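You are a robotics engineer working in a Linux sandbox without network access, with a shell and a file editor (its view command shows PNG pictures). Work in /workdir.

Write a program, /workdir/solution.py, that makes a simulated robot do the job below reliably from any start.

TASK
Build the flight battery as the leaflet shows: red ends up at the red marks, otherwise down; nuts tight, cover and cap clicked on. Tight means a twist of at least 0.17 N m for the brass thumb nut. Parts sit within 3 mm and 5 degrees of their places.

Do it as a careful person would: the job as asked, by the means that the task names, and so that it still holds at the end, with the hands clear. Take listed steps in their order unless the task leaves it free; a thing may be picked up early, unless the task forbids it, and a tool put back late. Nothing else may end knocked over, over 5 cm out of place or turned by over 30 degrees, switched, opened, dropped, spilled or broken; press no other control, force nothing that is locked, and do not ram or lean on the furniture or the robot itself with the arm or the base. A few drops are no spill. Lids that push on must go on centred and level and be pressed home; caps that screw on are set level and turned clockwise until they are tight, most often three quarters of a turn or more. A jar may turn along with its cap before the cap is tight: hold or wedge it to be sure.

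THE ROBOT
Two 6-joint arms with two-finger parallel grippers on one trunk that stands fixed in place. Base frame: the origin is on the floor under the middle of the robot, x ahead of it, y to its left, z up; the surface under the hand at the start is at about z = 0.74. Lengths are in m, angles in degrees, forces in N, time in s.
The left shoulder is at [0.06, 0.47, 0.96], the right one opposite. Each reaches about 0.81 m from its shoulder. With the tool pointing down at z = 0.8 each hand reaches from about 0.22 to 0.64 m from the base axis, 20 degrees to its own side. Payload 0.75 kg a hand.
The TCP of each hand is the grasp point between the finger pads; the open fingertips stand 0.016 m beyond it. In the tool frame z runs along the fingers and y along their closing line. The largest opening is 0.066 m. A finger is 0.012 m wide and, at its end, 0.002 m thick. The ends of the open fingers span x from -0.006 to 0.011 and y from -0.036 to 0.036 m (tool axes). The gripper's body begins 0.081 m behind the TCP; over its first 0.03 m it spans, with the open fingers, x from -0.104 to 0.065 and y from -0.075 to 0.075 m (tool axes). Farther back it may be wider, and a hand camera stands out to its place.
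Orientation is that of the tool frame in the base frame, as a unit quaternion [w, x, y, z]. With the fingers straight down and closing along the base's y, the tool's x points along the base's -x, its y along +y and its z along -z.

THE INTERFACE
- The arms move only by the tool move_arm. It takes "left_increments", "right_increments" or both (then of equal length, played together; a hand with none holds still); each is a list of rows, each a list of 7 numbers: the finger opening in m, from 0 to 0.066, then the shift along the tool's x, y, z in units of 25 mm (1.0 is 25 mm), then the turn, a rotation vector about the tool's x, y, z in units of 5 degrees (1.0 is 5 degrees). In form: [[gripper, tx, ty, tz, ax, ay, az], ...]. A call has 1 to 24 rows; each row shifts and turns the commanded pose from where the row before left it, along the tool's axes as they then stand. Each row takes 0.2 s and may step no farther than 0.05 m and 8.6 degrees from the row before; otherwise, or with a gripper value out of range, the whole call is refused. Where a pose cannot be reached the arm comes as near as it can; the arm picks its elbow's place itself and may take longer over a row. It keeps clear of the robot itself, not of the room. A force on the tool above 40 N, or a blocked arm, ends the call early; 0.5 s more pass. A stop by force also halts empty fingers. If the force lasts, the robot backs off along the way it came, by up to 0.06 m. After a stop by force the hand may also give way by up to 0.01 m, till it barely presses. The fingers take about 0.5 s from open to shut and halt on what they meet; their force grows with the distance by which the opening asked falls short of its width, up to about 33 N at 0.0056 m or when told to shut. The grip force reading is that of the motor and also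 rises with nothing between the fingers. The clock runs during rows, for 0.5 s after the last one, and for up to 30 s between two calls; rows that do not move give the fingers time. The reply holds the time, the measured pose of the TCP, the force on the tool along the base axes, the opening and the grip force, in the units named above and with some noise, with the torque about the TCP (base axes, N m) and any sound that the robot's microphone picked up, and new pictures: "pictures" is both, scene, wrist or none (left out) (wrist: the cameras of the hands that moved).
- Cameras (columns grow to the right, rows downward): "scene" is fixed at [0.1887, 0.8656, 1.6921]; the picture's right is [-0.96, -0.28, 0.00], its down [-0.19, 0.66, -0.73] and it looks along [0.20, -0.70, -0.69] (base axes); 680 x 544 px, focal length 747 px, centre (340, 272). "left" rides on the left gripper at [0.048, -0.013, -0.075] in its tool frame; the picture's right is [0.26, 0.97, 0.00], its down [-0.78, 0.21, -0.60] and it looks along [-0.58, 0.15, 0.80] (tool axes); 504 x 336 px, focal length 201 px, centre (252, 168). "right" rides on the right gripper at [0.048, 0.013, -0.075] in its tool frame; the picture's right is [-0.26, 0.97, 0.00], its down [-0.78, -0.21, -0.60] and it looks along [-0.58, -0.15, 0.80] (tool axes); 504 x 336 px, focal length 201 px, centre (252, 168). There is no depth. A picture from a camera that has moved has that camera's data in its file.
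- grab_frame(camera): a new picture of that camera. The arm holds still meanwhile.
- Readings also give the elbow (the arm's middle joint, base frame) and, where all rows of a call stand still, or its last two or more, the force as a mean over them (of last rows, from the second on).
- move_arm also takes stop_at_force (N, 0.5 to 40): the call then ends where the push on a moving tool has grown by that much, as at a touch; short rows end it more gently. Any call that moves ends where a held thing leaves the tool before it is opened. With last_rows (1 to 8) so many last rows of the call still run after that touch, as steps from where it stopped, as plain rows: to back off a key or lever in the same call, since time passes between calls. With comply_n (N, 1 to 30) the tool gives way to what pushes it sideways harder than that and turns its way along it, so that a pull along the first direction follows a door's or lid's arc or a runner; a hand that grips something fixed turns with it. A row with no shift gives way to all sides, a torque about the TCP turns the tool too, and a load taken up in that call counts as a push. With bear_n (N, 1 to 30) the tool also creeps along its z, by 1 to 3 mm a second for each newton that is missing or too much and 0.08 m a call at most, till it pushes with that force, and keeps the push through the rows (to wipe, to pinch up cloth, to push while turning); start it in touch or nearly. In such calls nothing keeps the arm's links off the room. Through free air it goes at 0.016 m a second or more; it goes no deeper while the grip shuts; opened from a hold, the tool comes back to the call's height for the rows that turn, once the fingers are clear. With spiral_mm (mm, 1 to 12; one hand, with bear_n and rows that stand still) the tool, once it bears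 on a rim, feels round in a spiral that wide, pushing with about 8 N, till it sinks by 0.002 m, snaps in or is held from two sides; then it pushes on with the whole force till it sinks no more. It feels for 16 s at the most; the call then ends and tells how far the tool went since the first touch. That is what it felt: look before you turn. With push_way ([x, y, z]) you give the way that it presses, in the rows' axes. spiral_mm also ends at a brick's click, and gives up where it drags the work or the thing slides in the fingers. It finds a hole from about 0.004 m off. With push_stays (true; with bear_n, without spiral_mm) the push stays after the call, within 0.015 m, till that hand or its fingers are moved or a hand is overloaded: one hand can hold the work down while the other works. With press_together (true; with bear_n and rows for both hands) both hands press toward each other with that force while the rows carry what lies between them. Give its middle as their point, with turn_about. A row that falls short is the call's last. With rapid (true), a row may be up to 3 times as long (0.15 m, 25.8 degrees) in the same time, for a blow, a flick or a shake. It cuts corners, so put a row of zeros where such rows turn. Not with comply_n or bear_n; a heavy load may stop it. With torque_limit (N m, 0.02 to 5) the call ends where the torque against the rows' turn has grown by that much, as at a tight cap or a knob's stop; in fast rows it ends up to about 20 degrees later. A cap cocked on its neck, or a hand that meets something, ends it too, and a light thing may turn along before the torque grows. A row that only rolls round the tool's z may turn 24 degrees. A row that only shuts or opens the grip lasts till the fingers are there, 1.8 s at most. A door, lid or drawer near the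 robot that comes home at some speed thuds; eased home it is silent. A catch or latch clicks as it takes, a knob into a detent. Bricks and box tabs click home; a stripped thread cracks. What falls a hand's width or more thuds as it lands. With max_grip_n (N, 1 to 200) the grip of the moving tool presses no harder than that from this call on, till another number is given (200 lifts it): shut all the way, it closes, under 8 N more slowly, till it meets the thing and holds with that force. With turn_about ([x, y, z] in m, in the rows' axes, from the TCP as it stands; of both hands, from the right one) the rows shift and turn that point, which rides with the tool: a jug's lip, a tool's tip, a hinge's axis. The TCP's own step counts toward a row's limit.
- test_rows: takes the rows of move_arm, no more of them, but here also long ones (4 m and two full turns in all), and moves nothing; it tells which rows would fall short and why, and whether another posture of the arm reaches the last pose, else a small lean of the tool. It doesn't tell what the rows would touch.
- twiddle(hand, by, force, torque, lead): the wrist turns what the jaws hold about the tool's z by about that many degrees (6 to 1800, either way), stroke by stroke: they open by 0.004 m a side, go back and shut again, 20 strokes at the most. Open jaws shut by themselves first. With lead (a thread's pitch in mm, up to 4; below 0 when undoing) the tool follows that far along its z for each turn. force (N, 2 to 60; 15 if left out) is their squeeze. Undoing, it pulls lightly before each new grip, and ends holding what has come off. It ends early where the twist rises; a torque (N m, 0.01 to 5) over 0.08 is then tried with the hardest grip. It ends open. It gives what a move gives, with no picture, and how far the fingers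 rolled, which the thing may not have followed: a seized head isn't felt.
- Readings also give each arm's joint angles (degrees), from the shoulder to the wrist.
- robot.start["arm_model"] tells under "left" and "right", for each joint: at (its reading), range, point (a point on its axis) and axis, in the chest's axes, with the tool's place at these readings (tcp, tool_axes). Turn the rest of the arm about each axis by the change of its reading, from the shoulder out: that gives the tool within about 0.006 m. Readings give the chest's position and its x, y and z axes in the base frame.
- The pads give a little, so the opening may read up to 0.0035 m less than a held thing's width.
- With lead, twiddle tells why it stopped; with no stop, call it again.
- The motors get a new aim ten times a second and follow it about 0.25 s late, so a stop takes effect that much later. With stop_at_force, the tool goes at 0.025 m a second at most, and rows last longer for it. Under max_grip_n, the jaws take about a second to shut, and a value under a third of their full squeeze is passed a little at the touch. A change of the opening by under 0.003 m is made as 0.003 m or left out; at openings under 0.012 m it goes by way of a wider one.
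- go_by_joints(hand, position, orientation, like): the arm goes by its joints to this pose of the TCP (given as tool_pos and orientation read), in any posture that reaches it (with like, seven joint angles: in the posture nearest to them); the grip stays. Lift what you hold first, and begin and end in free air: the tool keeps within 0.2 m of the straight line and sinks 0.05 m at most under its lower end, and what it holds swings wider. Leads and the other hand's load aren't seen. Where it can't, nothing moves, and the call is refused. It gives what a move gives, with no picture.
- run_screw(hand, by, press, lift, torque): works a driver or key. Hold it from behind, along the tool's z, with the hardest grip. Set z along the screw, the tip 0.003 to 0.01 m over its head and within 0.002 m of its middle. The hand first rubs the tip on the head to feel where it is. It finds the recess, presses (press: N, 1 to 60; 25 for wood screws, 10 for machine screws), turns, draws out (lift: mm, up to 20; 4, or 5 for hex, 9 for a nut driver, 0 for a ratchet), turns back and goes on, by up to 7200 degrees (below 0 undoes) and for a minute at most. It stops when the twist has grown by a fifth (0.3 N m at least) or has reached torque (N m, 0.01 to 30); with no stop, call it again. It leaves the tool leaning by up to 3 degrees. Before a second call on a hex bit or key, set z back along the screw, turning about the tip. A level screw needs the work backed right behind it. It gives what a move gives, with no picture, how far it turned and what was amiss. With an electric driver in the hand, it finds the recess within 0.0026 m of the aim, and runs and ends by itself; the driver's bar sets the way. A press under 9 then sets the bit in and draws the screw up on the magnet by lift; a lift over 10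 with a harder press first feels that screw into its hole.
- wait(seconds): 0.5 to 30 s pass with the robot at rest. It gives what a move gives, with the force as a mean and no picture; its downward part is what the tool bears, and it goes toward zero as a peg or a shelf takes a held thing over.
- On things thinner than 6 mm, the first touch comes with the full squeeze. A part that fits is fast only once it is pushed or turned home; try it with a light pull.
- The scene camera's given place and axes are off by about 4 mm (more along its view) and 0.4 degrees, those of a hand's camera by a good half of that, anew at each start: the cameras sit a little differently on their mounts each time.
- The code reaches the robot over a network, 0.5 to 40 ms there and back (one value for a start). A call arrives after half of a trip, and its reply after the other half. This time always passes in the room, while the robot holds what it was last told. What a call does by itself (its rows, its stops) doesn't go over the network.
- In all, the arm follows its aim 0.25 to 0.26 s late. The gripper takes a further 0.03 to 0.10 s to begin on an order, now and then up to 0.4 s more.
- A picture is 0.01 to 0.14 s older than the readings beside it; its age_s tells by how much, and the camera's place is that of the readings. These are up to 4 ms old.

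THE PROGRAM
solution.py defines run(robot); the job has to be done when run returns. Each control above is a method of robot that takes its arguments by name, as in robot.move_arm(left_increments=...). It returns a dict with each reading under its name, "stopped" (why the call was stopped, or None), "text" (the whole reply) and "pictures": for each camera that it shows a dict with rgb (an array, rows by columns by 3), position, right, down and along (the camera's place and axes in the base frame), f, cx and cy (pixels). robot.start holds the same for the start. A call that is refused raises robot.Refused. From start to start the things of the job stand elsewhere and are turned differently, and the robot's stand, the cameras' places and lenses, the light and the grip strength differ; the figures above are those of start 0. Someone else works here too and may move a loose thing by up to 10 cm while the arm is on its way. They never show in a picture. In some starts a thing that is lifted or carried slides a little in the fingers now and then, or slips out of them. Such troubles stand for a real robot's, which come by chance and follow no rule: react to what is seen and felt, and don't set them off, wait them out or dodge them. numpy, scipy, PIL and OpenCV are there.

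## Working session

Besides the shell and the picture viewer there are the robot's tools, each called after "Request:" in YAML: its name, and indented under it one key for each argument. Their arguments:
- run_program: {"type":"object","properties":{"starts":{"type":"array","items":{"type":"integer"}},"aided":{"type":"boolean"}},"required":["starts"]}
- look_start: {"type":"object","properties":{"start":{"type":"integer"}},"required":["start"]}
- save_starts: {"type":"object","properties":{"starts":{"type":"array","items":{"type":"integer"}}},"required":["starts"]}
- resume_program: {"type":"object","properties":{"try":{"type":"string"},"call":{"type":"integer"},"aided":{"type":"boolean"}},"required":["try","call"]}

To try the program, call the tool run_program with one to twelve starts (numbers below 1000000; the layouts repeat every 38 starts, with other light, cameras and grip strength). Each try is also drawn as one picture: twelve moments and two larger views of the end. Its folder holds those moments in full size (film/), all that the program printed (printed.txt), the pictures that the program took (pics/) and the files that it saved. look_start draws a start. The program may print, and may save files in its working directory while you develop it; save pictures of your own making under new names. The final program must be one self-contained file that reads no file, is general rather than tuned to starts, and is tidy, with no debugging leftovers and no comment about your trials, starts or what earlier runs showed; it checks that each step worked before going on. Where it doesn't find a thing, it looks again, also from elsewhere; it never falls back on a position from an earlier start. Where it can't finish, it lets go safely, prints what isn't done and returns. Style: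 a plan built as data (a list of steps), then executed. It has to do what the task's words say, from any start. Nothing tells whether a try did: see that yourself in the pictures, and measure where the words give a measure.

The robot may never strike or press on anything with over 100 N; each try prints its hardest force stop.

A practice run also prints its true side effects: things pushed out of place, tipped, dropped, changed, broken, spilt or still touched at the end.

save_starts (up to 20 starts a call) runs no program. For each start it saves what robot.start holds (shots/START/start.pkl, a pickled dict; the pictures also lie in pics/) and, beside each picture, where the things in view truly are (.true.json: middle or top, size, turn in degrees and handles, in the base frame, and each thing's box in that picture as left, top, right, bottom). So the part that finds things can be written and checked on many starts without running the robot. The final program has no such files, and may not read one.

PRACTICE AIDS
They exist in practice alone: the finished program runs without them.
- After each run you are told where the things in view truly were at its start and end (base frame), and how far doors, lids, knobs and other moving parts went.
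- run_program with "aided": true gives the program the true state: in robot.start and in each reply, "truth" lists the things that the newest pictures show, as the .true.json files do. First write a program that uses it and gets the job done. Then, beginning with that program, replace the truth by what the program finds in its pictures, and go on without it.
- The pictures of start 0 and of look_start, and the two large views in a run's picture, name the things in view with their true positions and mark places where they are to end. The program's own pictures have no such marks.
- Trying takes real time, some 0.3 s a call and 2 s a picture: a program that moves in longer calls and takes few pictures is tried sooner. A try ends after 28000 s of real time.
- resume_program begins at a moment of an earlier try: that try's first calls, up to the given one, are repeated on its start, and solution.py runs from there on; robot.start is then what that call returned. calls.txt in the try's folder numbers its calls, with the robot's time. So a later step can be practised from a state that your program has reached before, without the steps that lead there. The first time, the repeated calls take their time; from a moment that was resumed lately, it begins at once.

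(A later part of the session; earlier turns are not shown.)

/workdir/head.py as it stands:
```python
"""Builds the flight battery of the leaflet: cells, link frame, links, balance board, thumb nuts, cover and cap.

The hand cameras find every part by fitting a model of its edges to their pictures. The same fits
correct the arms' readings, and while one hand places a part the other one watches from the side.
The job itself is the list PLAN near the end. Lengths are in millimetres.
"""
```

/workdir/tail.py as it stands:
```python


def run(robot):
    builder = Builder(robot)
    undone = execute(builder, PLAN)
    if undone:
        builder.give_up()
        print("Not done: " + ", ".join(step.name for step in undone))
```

```bash
cd /workdir; sed -n 860,1400p v/final.py
```

```text
            left = twist_between(body.T, view.arm.camera @ seen) - self.PICTURE_DOUBT @ np.linalg.solve(S, twist)
            for member in self.members:
                member.correct(gain[member.rows] @ left)
        self.P -= gain @ (S - after) @ gain.T
        self.P = (self.P + self.P.T) / 2
        view.T = view.arm.camera
        return True

    def spot(self, view, kind, bounds, shape):
        """Bodies of this kind that a picture shows on the table, apart from the known things; each with its stance."""
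        look, others = LOOKS[kind], self.bodies()
        rough = 12.0 if kind == "cell" else max(4.0, 0.14 * shape.radius)
        S = np.diag(spread((rough, rough, 0.3 * rough), (1.2, 1.2, 5 if len(look.yaws) > 1 else 2)) ** 2)
        for (x, y), stance in itertools.product(view.blobs(look, others, bounds)[:8], STANCES.get(kind, [np.eye(4)])):
            guesses = [Body(kind, shape, flat(x, y, TABLE, yaw) @ stance) for yaw in look.yaws]
            if max(view.bare(guess, others) for guess in guesses[::3]) < look.bare - 0.05:
                continue
            T = max((view.search(guess, others, S) for guess in guesses), key=lambda found: found[0])[1]
            probes = [Body(kind, shape, T @ flat(0, along)) for along in REPEATS.get(kind, [0])]
            shares = [view.refine(probe, others, probe.T, S)[0] or 0 for probe in probes]
            share, probe = max(shares), probes[np.argmax(shares)]
            if share > 0.62 and view.bare(probe, others) > look.bare and view.likeness(probe, others) > look.likeness:
                if kind not in ("nut", "cap") or round_kind(view, probe, others) == kind:
                    yield probe, stance
                    others = self.bodies()

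    def find_leaflet(self, view):
        """The leaflet stands behind the base. It is given a wide berth till a picture shows just where."""
        T = flat(*apply(self.base.T, (235, 0, 0))[:2], TABLE)
        probe, others = Body("leaflet", leaflet_shape(0, 0), T), self.bodies(*self.leaflet)
        S = np.diag(spread((8, 40, 1), (0.5, 0.5, 2.5)) ** 2)
        probe.T = view.search(probe, others, S)[1]
        share, after = view.refine(probe, others, T, S)
        if (share or 0) > 0.85 and after[1, 1] < 6:
            self.leaflet = [Body("leaflet", leaflet_shape(8, 12), probe.T)]
        self.leaflet = self.leaflet or [Body("leaflet", leaflet_shape(60, 18), T)]

    def adopt(self, view, probe, stance):
        """Makes a spotted body a known thing."""
        foot = probe.T @ inverse(stance)
        T = flat(*foot[:2, 3], TABLE, yaw_of(foot)) @ stance
        thing = self.add(probe.kind, T, spread((30, 30, 0.5 if probe.kind == "base" else 0.2), (0.1, 0.1, 10)))
        thing.shape = probe.shape
        if not self.sight(view, thing, start=probe.T):
            self.things.remove(thing)


def family(kind):
    return kind.split(",")[0]


def round_kind(view, body, others):
    """Tells a nut, with its dark bore, from the cap; None if the picture is too coarse for that."""
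    seen, _, points = view.surface(Body("cap", SHAPES["cap"], body.T), others)
    off, top = norm(points[:, :2], axis=1), points[:, 2] > 13.9
    middle, ring = seen[top & (off < 3)].sum(1), seen[top & (off > 6.5) & (off < 10)].sum(1)
    across = view.f * 6.6 * (view.eye[2] - body.T[2, 3]) / norm(view.eye - body.T[:3, 3]) ** 2
    if len(middle) < 3 or len(ring) < 20 or across < 3:
        return None
    depth = middle.min() / np.median(ring)
    return "nut" if depth < 0.8 else "cap" if depth > 0.88 else None


# -------------------------------------------------------------------- motion

class Trouble(Exception):
    """A step did not go as planned."""


def line(arm, start, goal, pace):
    """Joint readings along a straight move of the tool, in steps of pace millimetres."""
    twist = twist_between(start, goal)
    count = int(max(norm(twist[:3]) / pace, deg(norm(twist[3:])) / min(pace, 6))) + 1
    return [arm.joints_for(nudged(start, twist * k / count)) for k in range(1, count + 1)]


def sweep(start, goal):
    """Joint readings along an even move of all joints."""
    count = int(max(np.abs(goal - start) / rad([2.5, 2.5, 3, 7, 6, 8]))) + 1
    return list(np.linspace(start, goal, count + 1)[1:])


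def rows_between(arm, start, end):
    """Rows for move_arm that lead from one joint command to another, each within the limits of a row."""
    step = inverse(arm.chain(start)[0]) @ arm.chain(end)[0]
    shift, angle = step[:3, 3] / 25, deg(turn_of(step[:3, :3])) / 5
    if norm(shift) < 1.7 and norm(angle) < 1.6:
        return [np.r_[arm.asked / 1000, shift.round(9), angle.round(9)]]
    return rows_between(arm, start, (start + end) / 2) + rows_between(arm, (start + end) / 2, end)


def ease(arm, T):
    """How comfortably an arm reaches a pose: 1 at ease, below 0 not at all."""
    q = arm.joints_for(T)
    return min(1.0, (arm.spare(q) - 2) / 13, (deg(q[2]) - 24) / 20, (deg(q[4]) - 12) / 15, (165 - abs(deg(q[3]))) / 50)


class Mover:
    """Moves the arms by the estimate of where they truly are."""

    def __init__(self, robot):
        self.robot = robot
        self.left, self.right = self.arms = [Arm(side, robot.start) for side in ("left", "right")]
        self.world = World(self.arms)

    def other(self, arm):
        return self.right if arm is self.left else self.left

    def call(self, control, **arguments):
        reply = getattr(self.robot, control)(**arguments)
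        for arm in self.arms:
            before = arm.T
            arm.read(reply)
            twist = twist_between(before, arm.T)
            self.world.drift(arm, 0.5 + norm(twist[:3]) + 150 * norm(twist[3:]))
        return reply

    def command(self, arm, aims, rest=1, **options):
        """Plays joint commands as rows. Gives the last reply."""
        aims = [arm.aim] + aims + [([arm.aim] + aims)[-1]] * rest
        rows, arm.aim = [row for start, end in zip(aims, aims[1:]) for row in rows_between(arm, start, end)], aims[-1]
        for part in np.array_split(rows, (len(rows) + 23) // 24):
            reply = self.call("move_arm", **{arm.side + "_increments": part.tolist()}, **options)
            arm.stale += 1
            if "out of reach" in reply["text"]:
                reply["stopped"] = f"the {arm.side} hand falls short"
            if reply["stopped"]:
                arm.aim, arm.stale = arm.neutral(arm.q)[0], np.inf
                break
        if arm.held and arm.opening < 6:
            thing = arm.held
            self.world.forget(thing)
            raise Trouble(f"the {thing.kind} slipped out of the fingers")
        return reply

    def relax(self, arm):
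        """Sets the command anew, to where the arm stands at rest; for free air only."""
        aim = arm.neutral(arm.q)[0]
        T = arm.chain(aim)[0]
        x, y, z, w = Rotation.from_matrix(T[:3, :3]).as_quat()
        like = np.insert(deg(arm.q) * np.array([-arm.sign, 1, 1, -arm.sign, 1, -arm.sign]), 2, 0)
        with contextlib.suppress(self.robot.Refused):
            self.call("go_by_joints", hand=arm.side, position=(T[:3, 3] / 1000).tolist(), orientation=[w, x, y, z],
                      like=like.tolist())
            arm.aim, arm.stale = aim, 0

    def follow(self, arm, path, **options):
        """Takes the joints through these readings; each command leads its joint by that joint's friction."""
        aims, aim, anchor = [], arm.aim, arm.q
        for q in path:
            still, play = arm.neutral(q)
            moves = np.abs(q - anchor) > 0.12 * play
            aim = np.where(moves, still + np.sign(q - anchor) * play, aim)
            anchor = np.where(moves, q, anchor)
            aims.append(aim)
        return self.command(arm, aims, **options)

    def jog(self, arm, change):
        """Moves joints by small angles, taking up whatever play they have left in that direction."""
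        still, play = arm.neutral(arm.q)
        way = np.sign(change)
        taken = np.clip(0.75 * play - way * (arm.aim - still), 0, 1.5 * play)
        return self.command(arm, [arm.aim + way * taken + change * share for share in (0.5, 1)])

    def glide(self, arm, goal, pace=8.0, **options):
        reply = self.follow(arm, line(arm, arm.T, goal, pace), **options)
        if reply["stopped"] and not options:
            raise Trouble(reply["stopped"])
        return reply

    def settle(self, arm, goal, point, allowed, above=False, tries=4):
        """Trims the tool's pose with the lightest joints that will do. Tells whether it got there.

        The errors that are allowed are those at a point (tool axes). With above, the tool stays
        over the goal, such that a move of the shoulder alone will take it there.
        """
        for attempt in range(tries + 1):
            here = apply(arm.T, point)
            error = np.r_[apply(goal, point) - here, twist_between(arm.T, goal)[3:]]
            J = full = arm.jacobian(here)
            if above:
                error, J = error - J[:, 1] * error[2] / J[2, 1], J - np.outer(J[:, 1], J[2] / J[2, 1])
            error, J = error / allowed, J / allowed[:, None]
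            if np.abs(error).max() < 1 or attempt == tries or arm.strain > 20:
                return np.abs(error).max() < 1
            for joints in ([3, 4, 5], [2, 3, 4, 5], [0, 3, 4, 5], [0, 2, 3, 4, 5], [0, 1, 2, 3, 4, 5]):
                change = np.zeros(6)
                change[joints] = np.linalg.lstsq(J[:, joints], error, rcond=1e-6)[0]
                if np.abs(error - J @ change).max() < 0.7:
                    break
            if above:
                change[1] = -(full[2] @ change) / full[2, 1] * (abs(full[2] @ change) > 4)
            self.jog(arm, change * min(0.85, rad(6) / np.abs(change).max()))

    def dip(self, arm, drop, pace=3.0, **options):
        """Lowers (or raises) the tool by the shoulder alone, which leaves the other joints as they are trimmed."""
        angle = -drop / arm.jacobian(arm.T[:3, 3])[2, 1]
        steps = np.linspace(0, angle, int(abs(drop) / pace) + 2)[1:]
        return self.follow(arm, [arm.q + np.eye(6)[1] * step for step in steps], **options)

    def press(self, arm, newtons):
        """Pushes straight down with the fingertips, harder and harder till it clicks. Tells whether it did."""
        rest, clicked = arm.aim, False
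        give = -arm.jacobian(apply(arm.T, PAD))[2] / 1000 / STIFFNESS
        for force in np.linspace(0, newtons, 6)[1:]:
            reply = self.command(arm, list(np.linspace(arm.aim, rest + force * give, 4)[1:]))
            clicked = any(sound in reply.get("heard", "") for sound in ("snap", "click"))
            if clicked or reply["stopped"]:
                break
        self.command(arm, list(np.linspace(arm.aim, arm.neutral(arm.q)[0], 5)[1:]))
        return clicked

    def set_grip(self, arm, opening, **options):
        arm.asked = float(np.clip(opening, 0, 66))
        return self.command(arm, [], rest=2, **options)

    def room(self, arm, T, opening=None, without=(), enough=15.0):
        """Room around the hand, and what it holds, if the tool stood at T."""
        shape = arm.shape if opening is None else hand_shape(round(opening))
        bodies = [Body("hand", shape, T)] + arm.load_at(T)
        others = self.world.bodies(arm, arm.held, *without)
        return min(min(clearance(b, others, enough), self.world.headroom(b)) for b in bodies)

    def raised(self, arm, T, height):
        """T, swung up about the shoulder till the hand and its load are over this height."""
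        low = min(map(lowest, [Body("hand", arm.shape, T)] + arm.load_at(T)))
        out = apply(T, (0, 0, -HAND)) - arm.shoulder
        up = out[2] + max(height - low, 0)
        reach = min(norm(out[:2]), np.sqrt(max(max(norm(out), 585) ** 2 - up ** 2, 1e4)))
        return shifted(T, np.r_[unit(out[:2]) * reach, up] - out)

    def route(self, arm, goal):
        """Joint readings that lead up, over the things in the way and down to a pose; None if there are none."""
        def free(path, start, need):
            halves = [(a + b) / 2 for a, b in zip([start] + path, path)]
            return all(self.room(arm, arm.tool_at(q), enough=20) >= need for q in path[::-1] + halves)

        def within(path):
            return list(np.clip(path, LOWEST + rad(1.5), HIGHEST - rad(1.5)))

        if arm.spare(arm.joints_for(goal)) < -2:
            return None
        rooms, routes = [self.room(arm, T, enough=22) - 1.5 for T in (arm.T, goal)], []
        for height, tuck in itertools.product((0, 785, 815, 845, 880, 915, 960), (0, 1)):
            ends = [self.raised(arm, T, height) for T in (arm.T, goal)]
            first, last = within([arm.joints_for(T) for T in ends])
            middle = (first + last) / 2 + tuck * rad([0, -16, 26, 0, -8, 0])
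            legs = (line(arm, arm.T, ends[0], 22), sweep(first, middle) + sweep(middle, last),
                    line(arm, ends[1], goal, 18))
            routes.append((sum(map(len, legs)) + 6 * tuck, first, last, [within(leg) for leg in legs]))
        for margin in (18, 11):
            for _, first, last, (up, over, down) in sorted(routes, key=lambda route: route[0]):
                if (free([first] + over, first, margin) and free(up, arm.q, min(rooms[0], 11))
                        and free(down, last, min(rooms[1], 11))):
                    return up + over + down
        return None

    def travel(self, arm, goal, aside=True):
        """Goes to a pose through free air. With aside, the other hand is sent off if it is in the way."""
        if arm.stale > 20 and self.room(arm, arm.T) > 8:
            self.relax(arm)
        path = None if self.crowded(arm, [goal]) else self.route(arm, goal)
        if path is None and aside:
            self.park(self.other(arm))
            path = self.route(arm, goal)
        if path is None:
            raise Trouble(f"no free way for the {arm.side} hand")
        reply = self.follow(arm, path)
        if reply["stopped"]:
            raise Trouble(reply["stopped"])

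    def crowded(self, arm, poses):
        """Whether the other hand is too near at any of these poses."""
        return any(clearance(Body("hand", arm.shape, T), [self.other(arm)], 20) < 20 for T in poses)

    def park(self, arm):
        home = pose((330, 330 * arm.sign, 980), leaning(-27 * arm.sign, 5))
        if norm(twist_between(arm.T, home)[:3]) > 40:
            self.travel(arm, home, aside=False)


# ------------------------------------------------------------------- looking

NEEDED = {"base": 1, "rack": 1, "cell": 8, "cover": 1, "board": 1, "frame": 1, "link": 4, "nut": 2, "cap": 1}
LOOSE = ("cover", "board", "frame", "link", "nut", "cap")
TALL = ("base", "rack", "cell", "cover", "leaflet")


def bearing(arm, point):
    return deg(np.arctan2(point[1] - arm.shoulder[1], point[0] - arm.shoulder[0]))


def aimed(arm, point, distance, axes, ahead=20.0):
    """Tool pose with these axes whose camera has the point at this distance, clear of the fingers."""
    eye = arm.lens[:3, 3]
    return pose(point - axes @ (eye + unit(np.array([ahead, 0, 30]) - eye) * distance), axes)


class Watcher(Mover):
    """Takes pictures and finds the parts."""

    def picture(self, arm):
        shot = self.robot.grab_frame(camera=arm.side)["pictures"][arm.side]
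        arm.view = self.world.view(arm, shot)
        return arm.view

    def behold(self, arm, point, distance, roll=0.0, floor=0.0):
        """Brings a hand's camera to where it looks down on a point, and takes a picture."""
        self.open(arm)
        options = []
        for lean, swing, more in itertools.product((0, 10, 20, 30, 40), (0, -20, 20), (0, 40, 80)):
            T = aimed(arm, point, distance + more, leaning(bearing(arm, point) + swing, lean, roll))
            if ease(arm, T) > 0.2 and T[2, 3] > floor:
                options.append((lean / 10 + abs(swing) / 15 + more / 25 - 2 * ease(arm, T), T))
        for _, T in sorted(options, key=lambda option: option[0]):
            if self.room(arm, T, without=[self.other(arm)], enough=25) >= 25:
                self.travel(arm, T)
                return self.picture(arm)
        raise Trouble("no place to look from")

    def scan(self, view):
        """Learns from the known things in a picture and adds the missing ones that it shows."""
        world = self.world
        for thing in list(world.things):
            others = world.bodies(thing)
            bare = view.bare(thing, others) if norm(thing.T[:3, 3] - view.eye) < 430 else 0
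            if bare > 0.5 and world.sight(view, thing, 0.7) is False:
                if bare > 0.85 and thing.kind in LOOSE and not thing.placed and view.likeness(thing, others) < 0.4:
                    world.forget(thing)
        world.mind_cover(view)
        for kind in self.missing():
            bounds = (270, 800), (world.middle - TABLE_SIDE - 10, world.middle + TABLE_SIDE + 10)
            if kind == "base" or world.of("cell" if kind == "cell" else "base"):
                shape = rack_shape(SLOTS) if kind == "rack" else SHAPES[kind]
                for probe, stance in world.spot(view, kind, bounds, shape):
                    if kind in self.missing() and norm(probe.T[:3, 3] - view.eye) < 430:
                        world.adopt(view, probe, stance)
        self.name_cells(view)
        if world.things:
            world.find_leaflet(view)

    def missing(self):
        return [kind for kind, count in NEEDED.items() if len(self.world.of(kind)) < count]

    def begin(self):
        """Finds the fingers in each hand's picture, and the base with each hand."""
        for arm in self.arms:
            arm.view = self.world.view(arm, self.robot.start["pictures"][arm.side])
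            self.world.sight(arm.view, arm)
            arm.blind = cv2.dilate(arm.view.silhouette([arm]), np.ones((31, 31), np.uint8))
        for arm in self.arms[::-1]:
            self.park(self.other(arm))
            for x, y in ((570, -20), (520, 50), (600, -90)):
                self.scan(self.behold(arm, np.array([x, y, TABLE]), 250, 0, 895))
                if self.world.things:
                    break
        if not self.world.things:
            raise Trouble("the base is not found")

    def read_marks(self):
        """Finds the holes of the base that have a red mark."""
        world, base, red = self.world, self.world.base, {}
        for distance, roll in ((190, 0), (210, 30), (210, -30), (240, 60), (240, -60)):
            view = self.behold(self.right, apply(base.T, BLOCK_TOP * Z), distance, roll, 870)
            for x, y in HOLES if world.sight(view, base, 0.5) else ():
                points = apply(base.T, [(np.sign(x) * 26.5, y + along, BLOCK_TOP + 0.3) for along in range(-5, 6)])
                pixels = view.project(points)
                shown = view.inside(pixels) & view.open_to(points, world.bodies(), 2)
                shown[shown] = self.right.blind[tuple(pixels[shown].astype(int).T[::-1])] == 0
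                if shown.sum() > 4:
                    colour = np.median(view.sample(pixels[shown]), axis=0)
                    red[x, y] = colour[0] > 1.4 * colour[1]
            if len(red) == len(HOLES) and sum(red.values()) == len(HOLES) / 2:
                self.marked = [hole for hole in HOLES if red[hole]]
                base.shape = base_shape(self.marked)
                return
        raise Trouble("the red marks cannot be made out")

    def stands(self, arm):
        """Poses from which a hand can look the table over."""
        places = itertools.product(range(300, 760, 45), range(-480, 481, 60), (860, 900))
        poses = [pose(p, leaning(bearing(arm, p), lean, roll)) for p in places
                 for lean, roll in itertools.product((0, 18, 36), (-60, -30, 0, 30, 60)) if arm.sign * p[1] > -70]
        return [T for T in poses if ease(arm, T) > 0.3]

    def shown(self, arm, T, points, screens=()):
        """Which points a hand at T has in its picture, near enough to make a small part out."""
        view = copy.copy(arm.view)
        view.T = T @ arm.lens
        way, pixels = points - view.eye, view.project(points)
        shown = view.inside(pixels, 25) & (-way[:, 2] > 0.0026 * (way ** 2).sum(1))
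        shown[shown] = arm.blind[tuple(pixels[shown].astype(int).T[::-1])] == 0
        shown[shown] = view.open_to(points[shown], screens)
        return shown

    def search(self, kinds, near=None):
        """Looks, the most promising view first, till these kinds of parts are found. Tells whether they are."""
        across = self.world.middle + np.arange(-TABLE_SIDE, TABLE_SIDE, 18)
        points = np.array(list(itertools.product(range(320, 770, 18), across, [TABLE + 6])))
        chance = np.ones(len(points)) if near is None else 0.02 + np.exp(-0.5 * (norm(points - near, axis=1) / 70) ** 2)
        stands = [(arm, T, self.shown(arm, T, points)) for arm in self.arms for T in self.stands(arm)]
        for _ in range(26):
            if not set(kinds) & set(self.missing()):
                return True
            screens = [b for b in self.world.bodies() if b.kind.startswith(TALL)]
            for body in screens:
                chance[np.min([s.distance(apply(inverse(body.T), points)) for s in body.shape.solids], axis=0) < 15] = 0
            stands.sort(key=lambda stand: -chance @ stand[2])
            stands[:150] = [(arm, T, self.shown(arm, T, points, screens)) for arm, T, _ in stands[:150]]
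            for arm, T, shown in sorted(stands[:150], key=lambda stand: -chance @ stand[2]):
                floor = 850 if {"rack", "cover"}.isdisjoint(self.missing()) else 890
                if T[2, 3] > floor and self.room(arm, T, without=[self.other(arm)], enough=25) >= 25:
                    break
            chance[shown] *= 0.2
            with contextlib.suppress(Trouble):
                self.open(arm)
                self.make_way(arm)
                self.travel(arm, T)
                self.scan(self.picture(arm))
        return not set(kinds) & set(self.missing())

    def open(self, arm):
        if arm.asked < 66 and not arm.held:
            self.set_grip(arm, 66)

    def make_way(self, arm):
        if self.other(arm).sign * self.other(arm).T[1, 3] < 150:
            self.park(self.other(arm))

    def end_up(self, view, cell):
        """The kind of a standing cell by the colour of its upper end, or None if the picture leaves that open."""
        seen, _, points = view.surface(cell, self.world.bodies(cell))
        band = seen[(points[:, 2] > 60) & (norm(points[:, :2], axis=1) > 6)]
        red, teal = np.sum(band[:, 0] > 1.5 * band[:, 1]), np.sum(band[:, 1] > 1.2 * band[:, 0])
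        if len(band) > 15 and red > 0.45 * len(band):
            return "cell, red up"
        return "cell, red down" if len(band) > 15 and red < 0.12 * len(band) and teal > 0.25 * len(band) else None

    def name_cells(self, view):
        """Tells new cells apart by their upper ends. One that lies flat counts as of the kind that is short."""
        world = self.world
        for cell in [t for t in world.things if t.kind == "cell"]:
            kind = self.end_up(view, cell)
            if kind and tilt_of(cell.T) > 45 and len(world.of(kind)) >= len(HOLES) / 2:
                kind = "cell, red down" if kind == "cell, red up" else "cell, red up"
                world.put(cell, cell.T @ pose(70 * Z, about(0, np.pi)), spread((2, 2, 0.2), (0.1, 0.1, 3)))
            cell.become(kind or "cell")
            if not (kind and world.sight(view, cell, 0.5)):
                world.things.remove(cell)

    def find_cells(self):
        """Looks for the missing cells in the slots of the rack."""
        world = self.world
        for attempt, roll in enumerate((0, 30, -30, 60, -60)):
            self.find("rack")
            rack = world.of("rack")[0]
            view = self.behold(self.left, rack.T[:3, 3] + 40 * Z, 190 + 10 * attempt, roll, 860)
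            if world.sight(view, rack, 0.6 if world.of("cell") else 0.67):
                rack.shape = SHAPES["rack"]
                for T in (rack.T @ flat(x, y, 6) for x, y in SLOTS):
                    if all(norm((cell.T - T)[:2, 3]) > 15 for cell in world.of("cell")):
                        world.add("cell", T, spread((1.5, 1.5, 0.5), (0.5, 0.5, 1)))
                self.name_cells(view)
            elif not world.of("cell"):
                world.forget(rack)
                self.scan(view)
            if "cell" not in self.missing():
                return

    def find(self, kind):
        """Looks for the parts of a kind that are missing, first where one was last seen."""
        if kind == "cell" and kind in self.missing():
            self.find_cells()
        if kind in self.missing():
            self.search([kind], self.world.last_seen.get(kind))
        if not self.world.of(kind):
            raise Trouble(f"no {kind} is found")

    def post(self, observer, body, support, hands):
        """Puts the idle hand's camera where it sees a body over its support, out of the working hand's way.

        The first of the hands is the working one as it holds that body; the others are further poses of it.
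        """
        self.open(observer)
        worker = self.other(observer)
        point = apply(body.T, body.shape.middle * (1, 1, 0))
        others = self.world.bodies(*self.arms, worker.held)
        across = unit(point - apply(hands[0].T, worker.lens[:3, 3]))
        azimuth = bearing(observer, point)
        stands = [(-ahead / 100, aimed(observer, point, distance, leaning(azimuth + swing, lean), ahead))
                  for swing, lean, ahead, distance in itertools.product(
                      range(-60, 61, 20), range(15, 66, 10), (27, -15, -45), (160, 190, 220, 260, 310))]
        options = []
        for cost, T in stands + [(-1.5, observer.T)]:
            ray = point - apply(T, observer.lens[:3, 3])
            if ease(observer, T) > 0.25 and -0.78 < unit(ray)[2] < -0.2:
                options.append((cost + norm(ray) / 60 + 3 * (unit(ray) @ across) ** 2 - ease(observer, T), T))
        view = copy.copy(observer.view)
        for least, (_, T) in itertools.product((0.6, 0.3), sorted(options, key=lambda option: option[0])):
            hand = Body("hand", observer.shape, T)
            view.T = T @ observer.lens
            if (lowest(hand) > TABLE + 35 and clearance(hand, hands + others, 22) >= 22
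                    and view.bare(body, others + [hand, hands[0]]) > least
                    and view.bare(support, [hand, hands[0], body]) > least - 0.15):
                with contextlib.suppress(Trouble):
                    return None if T is observer.T else self.travel(observer, T, aside=False)
        self.park(observer)


# ------------------------------------------------------ taking and placing

# Where a part is gripped: the places along its length (best first), the height of the fingertips, its width there,
# the opening on the way in, and the bearings that the tool may have in the part's axes.
Grip = collections.namedtuple("Grip", "places tip width opening bearings")
ANY = range(-180, 180, 12)
GRIPS = {
    "cell": Grip([0], 55, 21, 36, ANY),
    "frame": Grip([63], 6, 16, 30, ANY),
    "link": Grip([0], 6, 11.8, 27, (0, 180)),
    "board": Grip([0], 13.5, 18, 32, ANY),
    "nut": Grip([0], 5, 25, 40, ANY),
    "cover": Grip([-20, -30, -45, -60], 58, 58, 66, (90,)),
    "cap": Grip([0], 4, 24.5, 40, ANY),
}
FAIR, RETREAT = 0.06, 32.0
ROUND = ("cell", "nut", "cap")
LEANS = (*range(10, 51, 5), 53, 55, 57, 59)


def holding(y, tip, azimuth, lean, skew=0.0, short=0.0):
    """Pose of the tool in the axes of a part, with the fingertips at this place and height, or short of it."""
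    R = leaning(azimuth, lean) @ about(0, rad(skew))
    pads = np.array([0, y, tip + 6 * np.sin(rad(lean)) + 4 * np.cos(rad(lean))]) - short * about(2, rad(azimuth)) @ X
    return pose(pads - R @ PAD, R)


class Handler(Watcher):
    """Takes parts up and brings them over their places."""

    def merit(self, arm, T, opening, rise, *ignored):
        """How good a pose of the tool is for gripping or letting go: below 0 it will not do."""
```

```bash
cd /workdir; sed -n 1400,1700p v/final.py
```

```text
        """How good a pose of the tool is for gripping or letting go: below 0 it will not do."""
        comfort = min(ease(arm, T), ease(arm, shifted(T, rise * Z)))
        if comfort < 0:
            return comfort - 1
        room = self.room(arm, T, opening, (*ignored, self.other(arm)), 6.0)
        return min(comfort, (room - 0.5) / 5) + 0.2 * comfort - 0.1 * abs(arm.joints_for(T)[3])

    def plan(self, arm, thing, start, target, rise):
        """The merit of the grip that suits both ends best, the tool in the part's axes, and the part at its target."""
        grip, options = GRIPS[family(thing.kind)], []
        bare, hand = [Body(thing.kind, thing.shape, np.eye(4))], hand_shape(grip.opening)
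        for y, lean in itertools.product(grip.places, LEANS):
            holds = [holding(y, grip.tip, azimuth, lean) for azimuth in grip.bearings]
            puts = [self.merit(arm, target @ G, grip.width + 7, rise, thing) for G in holds]
            if max(puts) < 0:
                continue
            takes = [self.merit(arm, start @ G, grip.opening, 35, thing) for G in holds]
            k = np.argmax(takes if family(thing.kind) in ROUND else np.minimum(takes, puts))
            j = np.argmax(puts) if family(thing.kind) in ROUND else k
            if clearance(Body("hand", hand, holds[k]), bare) > 1:
                merit, cost = min(takes[k], puts[j]), lean / 100 + abs(y - grip.places[0]) / 35
                options.append((merit + 0.3 * (takes[k] + puts[j]) - cost + 9 * (merit > FAIR), merit,
                                holds[k], target @ holds[j] @ inverse(holds[k])))
        return max(options, key=lambda option: option[0], default=(0, -1, None, None))[1:]

    def confirm(self, arm, thing):
        """Makes sure by a new picture that a part still lies where it was seen."""
        view = self.picture(arm)
        for size in (2, 6, 0):
            if self.world.sight(view, thing, 0.55) is not False:
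                break
            self.world.loosen(thing, spread((size, size, size / 3), (0.05, 0.05, size)))
        else:
            self.world.forget(thing)
            raise Trouble(f"the {thing.kind} is not where it was")
        if family(thing.kind) == "cell" and self.end_up(view, thing) not in (thing.kind, None):
            thing.become(self.end_up(view, thing))
            raise Trouble("the cell stands the other way up")
        self.world.mind_cover(view)
        if "cover" in self.missing():
            raise Trouble("the cover is not where it was")

    def straddle(self, arm, thing, hold):
        """Lowers the open fingers round a part where the pictures show it."""
        def goal(rise):
            return shifted(thing.T @ hold, rise * Z)

        top = apply(thing.T, thing.shape.points)[:, 2].max() - lowest(Body("hand", arm.shape, goal(0))) + 2
        if self.crowded(arm, [goal(0), goal(top + 30)]):
            self.park(self.other(arm))
        self.travel(arm, goal(top + 20))
        self.world.loosen(thing, spread((2, 2, 0.1), (0.05, 0.05, 3)))
        self.confirm(arm, thing)
        for _ in range(3):
            self.glide(arm, goal(top + 6))
            self.confirm(arm, thing)
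            self.settle(arm, goal(top - 4), PAD, spread((1.4, 1.4, 1), 3), above=True)
            self.dip(arm, (arm.T - goal(max(top - 9, 1)))[2, 3])
            if (arm.T - goal(max(top - 4, 4)))[2, 3] < 0:
                self.glide(arm, goal(0), 4)
                self.settle(arm, goal(0), PAD, spread((1.4, 1.4, 2), 3))
                if (arm.T - goal(0))[2, 3] < 4:
                    return
        self.glide(arm, goal(top + 20))
        raise Trouble(f"the fingers do not get round the {thing.kind}")

    def take(self, arm, thing, hold, lift=25.0):
        """Grips a part and lifts it."""
        grip = GRIPS[family(thing.kind)]
        self.set_grip(arm, grip.opening)
        self.straddle(arm, thing, hold)
        self.world.sight(self.picture(arm), thing)
        self.set_grip(arm, 0)
        if not -4.5 < arm.opening - grip.width < 3:
            self.set_grip(arm, grip.opening)
            self.glide(arm, shifted(arm.T, 30 * Z), 6)
            self.world.forget(thing)
            raise Trouble(f"the fingers missed the {thing.kind}")
        self.attach(arm, thing, apply(hold, PAD))
        self.glide(arm, shifted(arm.T, lift * Z), 6)

    def attach(self, arm, thing, spot):
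        """The shut fingers centre a spot of a part between them, and square the part up."""
        T = inverse(arm.T) @ thing.T
        point = apply(T, spot)
        if GRIPS[family(thing.kind)].bearings is ANY:
            twist = np.cross(T[:3, 2], unit(T[:3, 2] * (1, 0, 1)))
        else:
            face = max(T[:3, :2].T, key=lambda axis: abs(axis[1]))
            twist = np.cross(face, Y) * np.sign(face[1])
        T = pose(point * (1, 0, 1), turn(twist)) @ pose(-point) @ T
        self.world.put(thing, T, spread((0.8, 0.5, 0.8), 1.5 + deg(np.abs(twist)) / 2), arm, point)
        arm.held, thing.taken = thing, T

    def watch(self, arm, marks, slide=0.0):
        """Finds the held part, which may have slid in the fingers, and the things that it is to fit."""
        world, thing = self.world, arm.held
        views = [self.picture(eye) for eye in (arm, self.other(arm))]
        for view, mark in itertools.product(views, marks):
            world.sight(view, mark)
        for size in (slide, 2.5, 5):
            world.loosen(thing, spread((0.3 + size, 0.3, 0.3 + size), (0.6, 0.6 + 2 * size, 0.6)), PAD)
            seen = [world.sight(view, thing, 0.55) for view in views]
            if any(seen):
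                return
        raise Trouble(f"the {thing.kind} is not seen in the hand")

    def hover(self, arm, entry, point, marks, allowed):
        """Lines the held part up just over entry(), where it enters its place. Tells whether it got there."""
        thing = arm.held

        def goal():
            T = entry() @ inverse(thing.rest)
            if deg(norm(twist_between(thing.taken, thing.rest)[3:])) > (20 if ease(arm, T) > 0.05 else 5):
                raise Trouble(f"the {thing.kind} has turned in the fingers")
            return T

        self.watch(arm, marks, 1.0)
        height = (apply(thing.T, point) - apply(entry(), point))[2]
        if height > 14 or deg(norm(twist_between(arm.T, goal())[3:])) > 6:
            rises = np.linspace(max(height - 11, 0), 0, 4)[1:]
            self.follow(arm, [arm.over(shifted(goal(), rise * Z), 11) for rise in rises])
            self.watch(arm, marks)
        self.settle(arm, goal(), apply(thing.rest, point), allowed, above=True)
        return (arm.T - goal())[2, 3] < 20

    def stir(self, arm, point, middle, radius, swing=0.0):
        """Takes a point of the tool round a level spiral with the wrist joints alone, and then to its middle.

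        Meanwhile the tool swings to and fro about the upright by up to swing degrees.
        """
        here = apply(arm.T, point)
        J = arm.jacobian(here)[[0, 1, 5], 3:]
        angles = np.linspace(0, 4 * np.pi, 15)[1:]
        size = radius * np.minimum(1, 0.3 + angles / angles[-1])
        path = np.c_[size * np.cos(angles), size * np.sin(angles), rad(swing) * np.sin(angles / 2)]
        changes = np.linalg.solve(J, (np.vstack([path, 0 * Z]) + (middle - here) * (1, 1, 0)).T).T
        return self.command(arm, [arm.aim + np.r_[0, 0, 0, change] for change in changes])

    def feel(self, arm, entry, point, depth, swing=0.0):
        """Lowers the held part lightly, and stirs it till its point has sunk that deep.

        Gives the number of tries that this took, or 0 if it has not sunk.
        """
        thing = arm.held

        def height():
            return (apply(thing.T, point) - apply(entry(), point))[2]

        self.dip(arm, height() + depth + 2.5)
        for tries, radius in enumerate((1.5, 2.5, 3.5, 0), 1):
            if height() < -depth:
                return tries
            if radius:
                self.stir(arm, apply(thing.rest, point), apply(entry(), point), radius / (1 + swing), swing * radius)
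        return 0

    def insert(self, arm, entry, release, fit, marks):
        """Gets the held part into its place and down to release(); where it sticks, it is lifted and lined up anew."""
        thing, lead = arm.held, fit.points[0]

        def off():
            return apply(thing.T, fit.points) - apply(entry(), fit.points)

        for _ in range(8):
            if not self.hover(arm, entry, lead, marks, fit.allowed):
                for rise in (off()[0, 2] + 6, 24):
                    self.glide(arm, shifted(entry() @ inverse(thing.rest), fit.aside + rise * Z), 4)
                continue
            tries = 1
            for stage in fit.stages:
                tries = tries and tries * self.feel(arm, entry, lead, *stage)
            if tries > 1 or tries and len(fit.points) > 1:
                self.watch(arm, marks, 1.0)
            sunk = tries and off()[:, 2].max() < min(0.5 * off()[0, 2], -0.5)
            if not sunk or norm(off()[:, :2], axis=1).max() > 5:
                self.dip(arm, off()[0, 2] - 12)
            elif self.lower(arm, release()) < 3.2:
                return
            else:
                self.glide(arm, shifted(arm.T, (12 - off()[0, 2]) * Z), 4)
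        raise Trouble(f"the {thing.kind} does not go into its place")

    def lower(self, arm, target):
        """Takes the held part down to a pose in short steps, as far as it goes freely. Gives the height left."""
        thing, stirred = arm.held, False
        goal = target @ inverse(thing.rest)
        for _ in range(16):
            left = (arm.T - goal)[2, 3]
            if left < 1.2:
                break
            self.glide(arm, shifted(goal, max(left - 8, -1) * Z), 3)
            if left - (arm.T - goal)[2, 3] < 1:
                if stirred or (arm.T - goal)[2, 3] < 3:
                    break
                stirred = self.stir(arm, thing.rest[:3, 3], target[:3, 3], 2.0, 1.0)
        return (arm.T - goal)[2, 3]

    def let_go(self, arm, T, doubt):
        """Opens the fingers, and draws them up and away from the part, which is then taken to lie at T."""
        thing, arm.held = arm.held, None
        grip = GRIPS[family(thing.kind)]
        self.set_grip(arm, grip.width + 9)
        self.world.put(thing, T, doubt)
        self.glide(arm, shifted(arm.T, RETREAT * Z), 6)

    def free_spots(self, arm, thing, hold):
        """Poses on the table, the nearest first, at which a hand can leave a part well clear of the others."""
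        others, yaw = self.world.bodies(thing, *self.arms), yaw_of(thing.T)
        turns = range(-180, 180, 30) if family(thing.kind) in ROUND else (0, -15, 15, -35, 35)
        places = itertools.product(range(370, 620, 30), range(-360, 331, 30))
        for x, y in sorted(places, key=lambda place: norm(place - thing.T[:2, 3])):
            for T in (flat(x, y, TABLE, yaw + more) for more in turns):
                if (ease(arm, T @ hold) > 0.4 and clearance(Body(thing.kind, thing.shape, T), others, 30) >= 30
                        and self.merit(arm, T @ hold, GRIPS[family(thing.kind)].opening, 35, thing) > 0.4):
                    yield T
                    if family(thing.kind) in ROUND:
                        break

    def set_down(self, arm, spot, height=20.0):
        """Leaves the held part on the table."""
        self.travel(arm, shifted(spot, height * Z) @ inverse(arm.held.rest))
        self.lower(arm, spot)
        self.let_go(arm, spot, spread((4, 4, 0.2), (0.1, 0.1, 6)))

    def unload(self, arm):
        """Leaves the held part anywhere on the table: as it sits in the fingers now, or else as it was taken."""
        thing = arm.held
        self.glide(arm, self.raised(arm, arm.T, 880), stop_at_force=35)
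        for rest in (thing.rest, thing.taken):
            thing.rest = rest
            for spot in itertools.islice(self.free_spots(arm, thing, inverse(rest)), 4):
                with contextlib.suppress(Trouble):
                    self.set_down(arm, spot)
                if not arm.held:
                    return
        raise Trouble(f"there is no place to leave the {thing.kind}")

    def any_grip(self, thing, *ignored):
        """The merit, the hand and the hold of the best grip that either hand has on a part where it lies."""
        grip = GRIPS[family(thing.kind)]
        skews = range(-15, 16, 3) if thing.kind == "cover" else [0]
        shorts = (0, 4) if thing.kind in ("nut", "cap") else [0]
        options = []
        for arm, azimuth, lean, skew, short in itertools.product(self.arms, grip.bearings, LEANS, skews, shorts):
            if grip.bearings is ANY:
                azimuth += bearing(arm, thing.T[:3, 3]) - yaw_of(thing.T)
            hold = holding(grip.places[-1], grip.tip, azimuth, lean, skew, short)
            merit = self.merit(arm, thing.T @ hold, grip.opening, 35, thing, *ignored)
            options.append((merit, arm, hold, (abs(skew) + short) / 10 + lean / 100))
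        return max(options, key=lambda option: min(option[0], 0.5) + (9 - option[3]) * (option[0] > 0.2))[:3]

    def shift(self, thing, suits):
        """Moves a part to the nearest free spot on the table that suits."""
        merit, arm, hold = self.any_grip(thing)
        spot = next(filter(suits, itertools.islice(self.free_spots(arm, thing, hold), 120)), None)
        if spot is None or merit < 0:
            raise Trouble(f"no grip suits the {thing.kind}")
        self.take(arm, thing, hold, 8)
        self.watch(arm, [], 1.0)
        self.set_down(arm, spot, 8)

    def uncover(self, thing):
        """Moves aside the loose part that keeps the hands from this one."""
        loose = [t for t in self.world.things if t.kind in LOOSE and not t.placed and t is not thing]
        for other in sorted(loose, key=lambda t: clearance(t, [thing], 200))[:3]:
            merit, _, hold = self.any_grip(thing, other)
            if merit > FAIR and self.any_grip(other)[0] > FAIR:
                hands = [Body("hand", hand_shape(66), shifted(thing.T @ hold, z * Z)) for z in (0, 50)]
                return self.shift(other, lambda spot: clearance(Body(other.kind, other.shape, spot), hands, 25) >= 25)


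# ------------------------------------------------------------------ the job

# How a part is fitted: by which hand, on what, and the heights in that thing's axes at which it enters its guides,
# is let go, and sits. Its points have to enter; the first leads, lined up as closely as allowed, and is felt in by
# stages (depth, swing). Its left side is tipped down by tilts (degrees) as it enters and as it is let go.
# It comes down this far aside, to pass its neighbours.
Fit = collections.namedtuple("Fit", "side on entry release seat points allowed stages tilts aside",
                             defaults=[(0, 0), 0 * Y])
MIDDLE, ENDS, TIPS = [0 * Y], [63 * Y, -63 * Y], [18 * X, -18 * X]
FITS = {
    "cell": Fit("left", "base", BLOCK_TOP, 25, 3.6, MIDDLE, spread(0.9, (2, 2, 10)), [(2.5, 0)], aside=4 * Y - 3 * X),
    "frame": Fit("left", "base", STUD_TOP, 76, 73.2, ENDS, spread(0.8, (0.6, 1.5, 0.6)), [(2, 0), (9, 1)], (1.6, 0)),
    "link": Fit("right", "frame", 7.5, 4.8, 2.9, MIDDLE + TIPS, spread(1.0, (2, 2, 1.5)), [(2.6, 0)], (-4, -4)),
    "board": Fit("right", "base", STUD_TOP, 92, 90.2, ENDS, spread(0.8, (0.6, 1.5, 0.6)), [(2, 0), (8, 1)], (1.6, 0)),
    "nut": Fit("right", "base", STUD_TOP, 99, 97.9, MIDDLE, spread(0.8, (1, 1, 10)), [(3.5, 0)]),
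    "cover": Fit("right", "base", 106, 37, BLOCK_TOP, MIDDLE + ENDS, spread(1.2, 1), [(6, 0.5)]),
    "cap": Fit("right", "board", 33, 27, 24.3, MIDDLE, spread(0.8, (1.5, 1.5, 10)), [(2, 0)]),
}


class Builder(Handler):
    """The steps of the leaflet."""

    def prepare(self, *_):
        if not self.world.things:
            self.begin()
        self.search(("rack",) + LOOSE)
        self.read_marks()
```

```bash
cd /workdir; sed -n 1700,1960p v/final.py
```

```text
    def choose(self, arm, kind, target, rise):
        """The loose part of a kind that is best taken to a pose, with the grip and its final pose."""
        def suits(spot):
            merit, hold, _ = self.plan(arm, thing, spot, target, rise)
            return merit > FAIR and self.merit(arm, spot @ hold, GRIPS[family(thing.kind)].opening, 35, thing) > 0.8

        self.find("cover")
        self.find(family(kind))
        loose = sorted((t for t in self.world.of(kind) if not t.placed), key=lambda t: norm(t.T[:3, 3] - arm.shoulder))
        loose = [t for t in loose if norm((t.T - target)[:3, 3]) < 40] or loose[:1 if kind.startswith("cell") else 4]
        if not loose:
            raise Trouble(f"no {kind} is found")
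        options = [(*self.plan(arm, t, t.T, target, rise), t) for t in loose]
        merit, hold, final, thing = max(options, key=lambda option: option[0])
        if merit < FAIR and self.any_grip(thing)[0] < FAIR:
            self.uncover(thing)
            merit, hold, final = self.plan(arm, thing, thing.T, target, rise)
        if merit < FAIR:
            self.shift(thing, suits)
            merit, hold, final = self.plan(arm, thing, thing.T, target, rise)
        return thing, hold, final

    def observe(self, arm, support, poses):
        """Posts the other hand where it sees the held part enter its place and stays clear of the work."""
        thing = arm.held
        hand = hand_shape(GRIPS[family(thing.kind)].opening)
        busy = [Body("hand", hand, shifted(T @ inverse(thing.rest), z * Z)) for T in poses for z in (15, -25, 60, 105)]
        busy += [Body(thing.kind, thing.shape, shifted(T, z * Z)) for T in poses for z in (0, 40)]
        self.post(self.other(arm), Body(thing.kind, thing.shape, shifted(poses[0], 12 * Z)), support, busy + [arm])

    def bring(self, kind, x, y):
        """Takes a part and leads it down its guides. Gives the hand and the part's pose by height."""
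        world, fit = self.world, FITS[family(kind)]
        arm, support = getattr(self, fit.side), world.of(fit.on)[0]
        tipped, eased = (pose(fit.points[0], about(0, -rad(tilt))) @ pose(-fit.points[0]) for tilt in fit.tilts)
        target = support.T @ flat(x, y, fit.release) @ eased
        thing, hold, final = self.choose(arm, kind, target, max(fit.entry - fit.release + 11, RETREAT))
        yaw = yaw_of(inverse(target) @ final)

        def place(height):
            return support.T @ flat(x, y, height, yaw)

        inside = norm((thing.T - final)[:3, 3]) < 40
        self.take(arm, thing, hold, max(25, inside * ((place(fit.entry) - thing.T)[2, 3] + 12)))
        self.travel(arm, shifted(place(fit.entry) @ tipped @ inverse(thing.rest), fit.aside + 24 * Z))
        spots = [(x, y)] + (HOLES[:2] + HOLES[-2:]) * (family(thing.kind) == "cell")
        self.observe(arm, support, [support.T @ flat(*spot, fit.entry, yaw) for spot in spots])
        marks = [support] + world.of("cover") * (kind == "cap")
        self.insert(arm, lambda: place(fit.entry) @ tipped, lambda: place(fit.release) @ eased, fit, marks)
        return arm, place

    def inspect(self, arm, thing, place):
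        """Makes sure that a part which a hand has left sits at place(); one that is not yet fast may stand higher."""
        world, points = self.world, np.array(FITS[family(thing.kind)].points)
        allowed = 2.6 + 3 * Z * (thing.kind in ("nut", "cover", "cap") and not thing.clicked)
        doubts = [spread((0.5, 0.5, 1.5), 1)] * (thing.kind != "link") + [spread((2, 2, 6), 4), spread(6, 12)]
        for roll in (None, 0, 40):
            if roll is not None:
                self.behold(arm, apply(place(), thing.shape.middle), 190, roll)
            world.loosen(world.base, spread((0.3, 0.3, 0.02), (0.02, 0.02, 0.15)))
            views = [self.picture(eye) for eye in self.arms]
            for view in views:
                world.sight(view, world.base)
                world.mind_cover(view)
            for doubt in doubts:
                world.put(thing, place(), doubt)
                seen = [world.sight(view, thing) for view in views]
                off = apply(thing.T, points) - apply(place(), points)
                if any(seen):
                    break
            thing.placed = any(seen) and (np.abs(off) < allowed).all() and tilt_of(thing.T) < 4
            if thing.placed:
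                return
        if not any(seen) and not thing.clicked:
            world.forget(thing)
        raise Trouble(f"the {thing.kind} does not sit in its place")

    def landed(self, kind, x, y):
        """Whether a part that was left or lost at its place sits there after all."""
        world, fit = self.world, FITS[family(kind)]
        support = world.of(fit.on)[0]

        def place():
            return support.T @ flat(x, y, fit.seat)

        if family(kind) in self.missing() and norm((world.last_seen.get(family(kind), X) - place()[:3, 3])[:2]) < 25:
            world.add(kind, place(), spread(1, 1))
        for thing in world.of(kind):
            if not thing.placed and norm((thing.T - place())[:3, 3]) < 3:
                with contextlib.suppress(Trouble):
                    self.inspect(getattr(self, fit.side), thing, place)
                    return True
        return False

    def fit(self, kind, x, y):
        if self.landed(kind, x, y):
            return
        arm, place = self.bring(kind, x, y)
        thing, seat = arm.held, FITS[family(kind)].seat
        thing.clicked = kind == "cap" and self.press(arm, 20)
        self.let_go(arm, place(seat), spread(0.5, 1))
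        self.inspect(arm, thing, lambda: place(seat))

    def fit_cell(self, kind, x, y):
        self.fit(kind + (", red up" if (x, y) in self.marked else ", red down"), x, y)

    def push(self, kind, opening, newtons):
        """Presses on the top of a part with the fingertips."""
        arm, thing = self.right, self.world.of(kind)[0]
        if thing.clicked:
            return
        top = flat(*thing.T[:3, 3] + thing.shape.points[:, 2].max() * Z)
        poses = [top @ holding(0, 0, bearing(arm, top[:3, 3]), lean) for lean in LEANS]
        T = next(T for T in poses if min(ease(arm, T), ease(arm, shifted(T, 25 * Z))) > 0.4)
        self.set_grip(arm, opening)
        self.travel(arm, shifted(T, 25 * Z))
        self.glide(arm, shifted(T, 5 * Z), 4)
        self.settle(arm, shifted(T, 2 * Z), PAD, spread(2, 3), above=True)
        self.dip(arm, (arm.T - T)[2, 3] + 1)
        thing.clicked = self.press(arm, newtons)
        self.glide(arm, shifted(T, 30 * Z), 6)
        if not thing.clicked:
            raise Trouble(f"the {kind} does not click")
        self.inspect(arm, thing, lambda: self.world.of(FITS[kind].on)[0].T @ flat(0, 0, FITS[kind].seat))

    def recover(self):
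        """Frees the hands of what they still hold after a step has gone wrong."""
        for arm in self.arms:
            if arm.held:
                self.unload(arm)

    def withdraw(self, *_):
        self.recover()
        for arm in self.arms:
            self.park(arm)

    def give_up(self):
        """Puts down what the hands hold and clears them, as far as that can be done."""
        for arm in self.arms:
            with contextlib.suppress(Trouble, self.robot.Refused):
                if arm.held:
                    self.unload(arm)
                self.park(arm)

    def stroke(self, arm, nut):
        """The lean, and the bearings from first to last, that give a hand its longest clockwise turn of a nut."""
        T, options, azimuths = flat(*nut.T[:3, 3]), [], range(120, -121, -4)
        for lean in range(20, 46, 5):
            holds = [T @ holding(0, GRIPS["nut"].tip, azimuth, lean) for azimuth in azimuths]
            fits = [arm.joints_for(G)[2] > rad(37) and self.merit(arm, G, 34, 25, nut) > 0.2 for G in holds]
            for good, run in itertools.groupby(zip(fits, azimuths), key=lambda pair: pair[0]):
                bearings = [azimuth for _, azimuth in run]
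                if good and len(bearings) > 5:
                    options.append((len(bearings) - lean / 2, lean, bearings))
        if not options:
            raise Trouble("the nut is out of reach")
        return max(options)[1:]

    def gauge(self, arm, nut):
        """The gap between a nut and the board, by a new picture."""
        world, view = self.world, self.picture(arm)
        world.loosen(world.base, spread((0.2, 0.2, 0.02), (0.02, 0.02, 0.1)))
        world.loosen(nut, spread((0.3, 0.3, 1), 0.3))
        for thing, least in ((world.base, 0.6), (world.of("board")[0], 0.6), (nut, 0.5)):
            world.sight(view, thing, least)
        return (nut.T - world.base.T)[2, 3] - BOARD_TOP

    def screw(self, gap, x, y):
        """Turns a nut down, stroke by stroke, till it has this gap to the board or, with None, till it is tight."""
        arm = self.left if y > 0 else self.right
        nut = min(self.world.of("nut"), key=lambda t: norm(t.T[:3, 3] - apply(self.world.base.T, (x, y, BOARD_TOP))))
        self.make_way(arm)
        lean, bearings = self.stroke(arm, nut)
        advance = PITCH * np.ptp(bearings) / 360

        def tool(azimuth, rise):
            return flat(*nut.T[:3, 3] + rise * Z) @ holding(0, GRIPS["nut"].tip, azimuth, lean)

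        def swing(start, end, rise, **options):
            steps = np.linspace(start, end, int(abs(end - start) / 7) + 2)[1:]
            return self.follow(arm, [arm.joints_for(tool(azimuth, rise)) for azimuth in steps], **options)

        def turn_once(limit):
            """Makes one stroke. Tells whether the twist rose to the limit."""
            self.settle(arm, tool(bearings[0], 0.5), PAD, spread((2.5, 2.5, 3.2), 3))
            self.set_grip(arm, 0)
            if arm.opening < GRIPS["nut"].width - 5:
                raise Trouble("the fingers missed the nut")
            reply = swing(bearings[0], bearings[-1], 0, torque_limit=limit)
            azimuth = deg(np.arctan2(arm.T[1, 2], arm.T[0, 2]))
            self.set_grip(arm, 35)
            swing(azimuth, bearings[0], 1)
            return "torque" in (reply["stopped"] or "") or reply[arm.side + "_wrist_torque"][2] > limit + 0.1

        self.set_grip(arm, 35)
        for _ in range(10):
            self.travel(arm, tool(bearings[0], 25))
            self.gauge(arm, nut)
            self.glide(arm, tool(bearings[0], 0), 4)
            left = self.gauge(arm, nut) - (gap or 0)
            strokes = 5 if gap is None else int(np.clip(round(left / advance), 0, 5))
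            tight = any(turn_once(TIGHT) for _ in range(strokes))
            if tight and not turn_once(HOME):
                turn_once(HOME)
            self.glide(arm, shifted(arm.T, 25 * Z), 6)
            nut.rest = shifted(nut.rest, -np.clip(left, 0, strokes * advance) * Z)
            if strokes < 5 or tight and self.gauge(arm, nut) < 1.8:
                return
        raise Trouble("the nut does not get tight")


PITCH, TIGHT, HOME = 1.0, 0.25, 0.35
Step = collections.namedtuple("Step", "name skill kind x y")
PLAN = [
    Step("finding the parts", Builder.prepare, None, 0, 0),
    *[Step(f"cell {k + 1}", Builder.fit_cell, "cell", *hole) for k, hole in enumerate(HOLES)],
    Step("link frame", Builder.fit, "frame", 0, 0),
    *[Step(f"copper link {k + 1}", Builder.fit, "link", 0, y) for k, y in enumerate(COLUMNS[::-1])],
    Step("balance board", Builder.fit, "board", 0, 0),
    Step("left thumb nut", Builder.fit, "nut", 0, STUDS[1]),
    Step("right thumb nut", Builder.fit, "nut", 0, STUDS[0]),
    Step("running the right nut down", Builder.screw, 1.2, 0, STUDS[0]),
    Step("tightening the left nut", Builder.screw, None, 0, STUDS[1]),
    Step("tightening the right nut", Builder.screw, None, 0, STUDS[0]),
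    Step("cover", Builder.fit, "cover", 0, 0),
    Step("clicking the cover on", Builder.push, "cover", 34, 28),
    Step("cap", Builder.fit, "cap", 0, 0),
    Step("clicking the cap on", Builder.push, "cap", 6, 26),
    Step("clearing the hands", Builder.withdraw, None, 0, 0),
]


def execute(builder, plan):
    """Does the steps in their order, each with a few attempts. Gives those that are left undone."""
    for k, step in enumerate(plan):
        for _ in range(6):
            try:
                builder.recover()
                step.skill(builder, *step[2:])
                break
            except (Trouble, builder.robot.Refused) as trouble:
                print(f"{step.name}: {trouble}")
        else:
            return plan[k:]
    return []


def run(robot):
    builder = Builder(robot)
    undone = execute(builder, PLAN)
    if undone:
        builder.give_up()
        print("Not done: " + ", ".join(step.name for step in undone))
```

```bash
cd /workdir; python3 final.py; cmp solution.py v/final.py && echo same; grep -n "truth\|open(\|pickle\|note(\|mark(\|# dev" solution.py; python3 -m py_compile solution.py && echo ok; cp solution.py v/final_051.py
```

```text
same
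1168:        self.open(arm)
1275:                self.open(arm)
1281:    def open(self, arm):
1343:        self.open(observer)
ok
```

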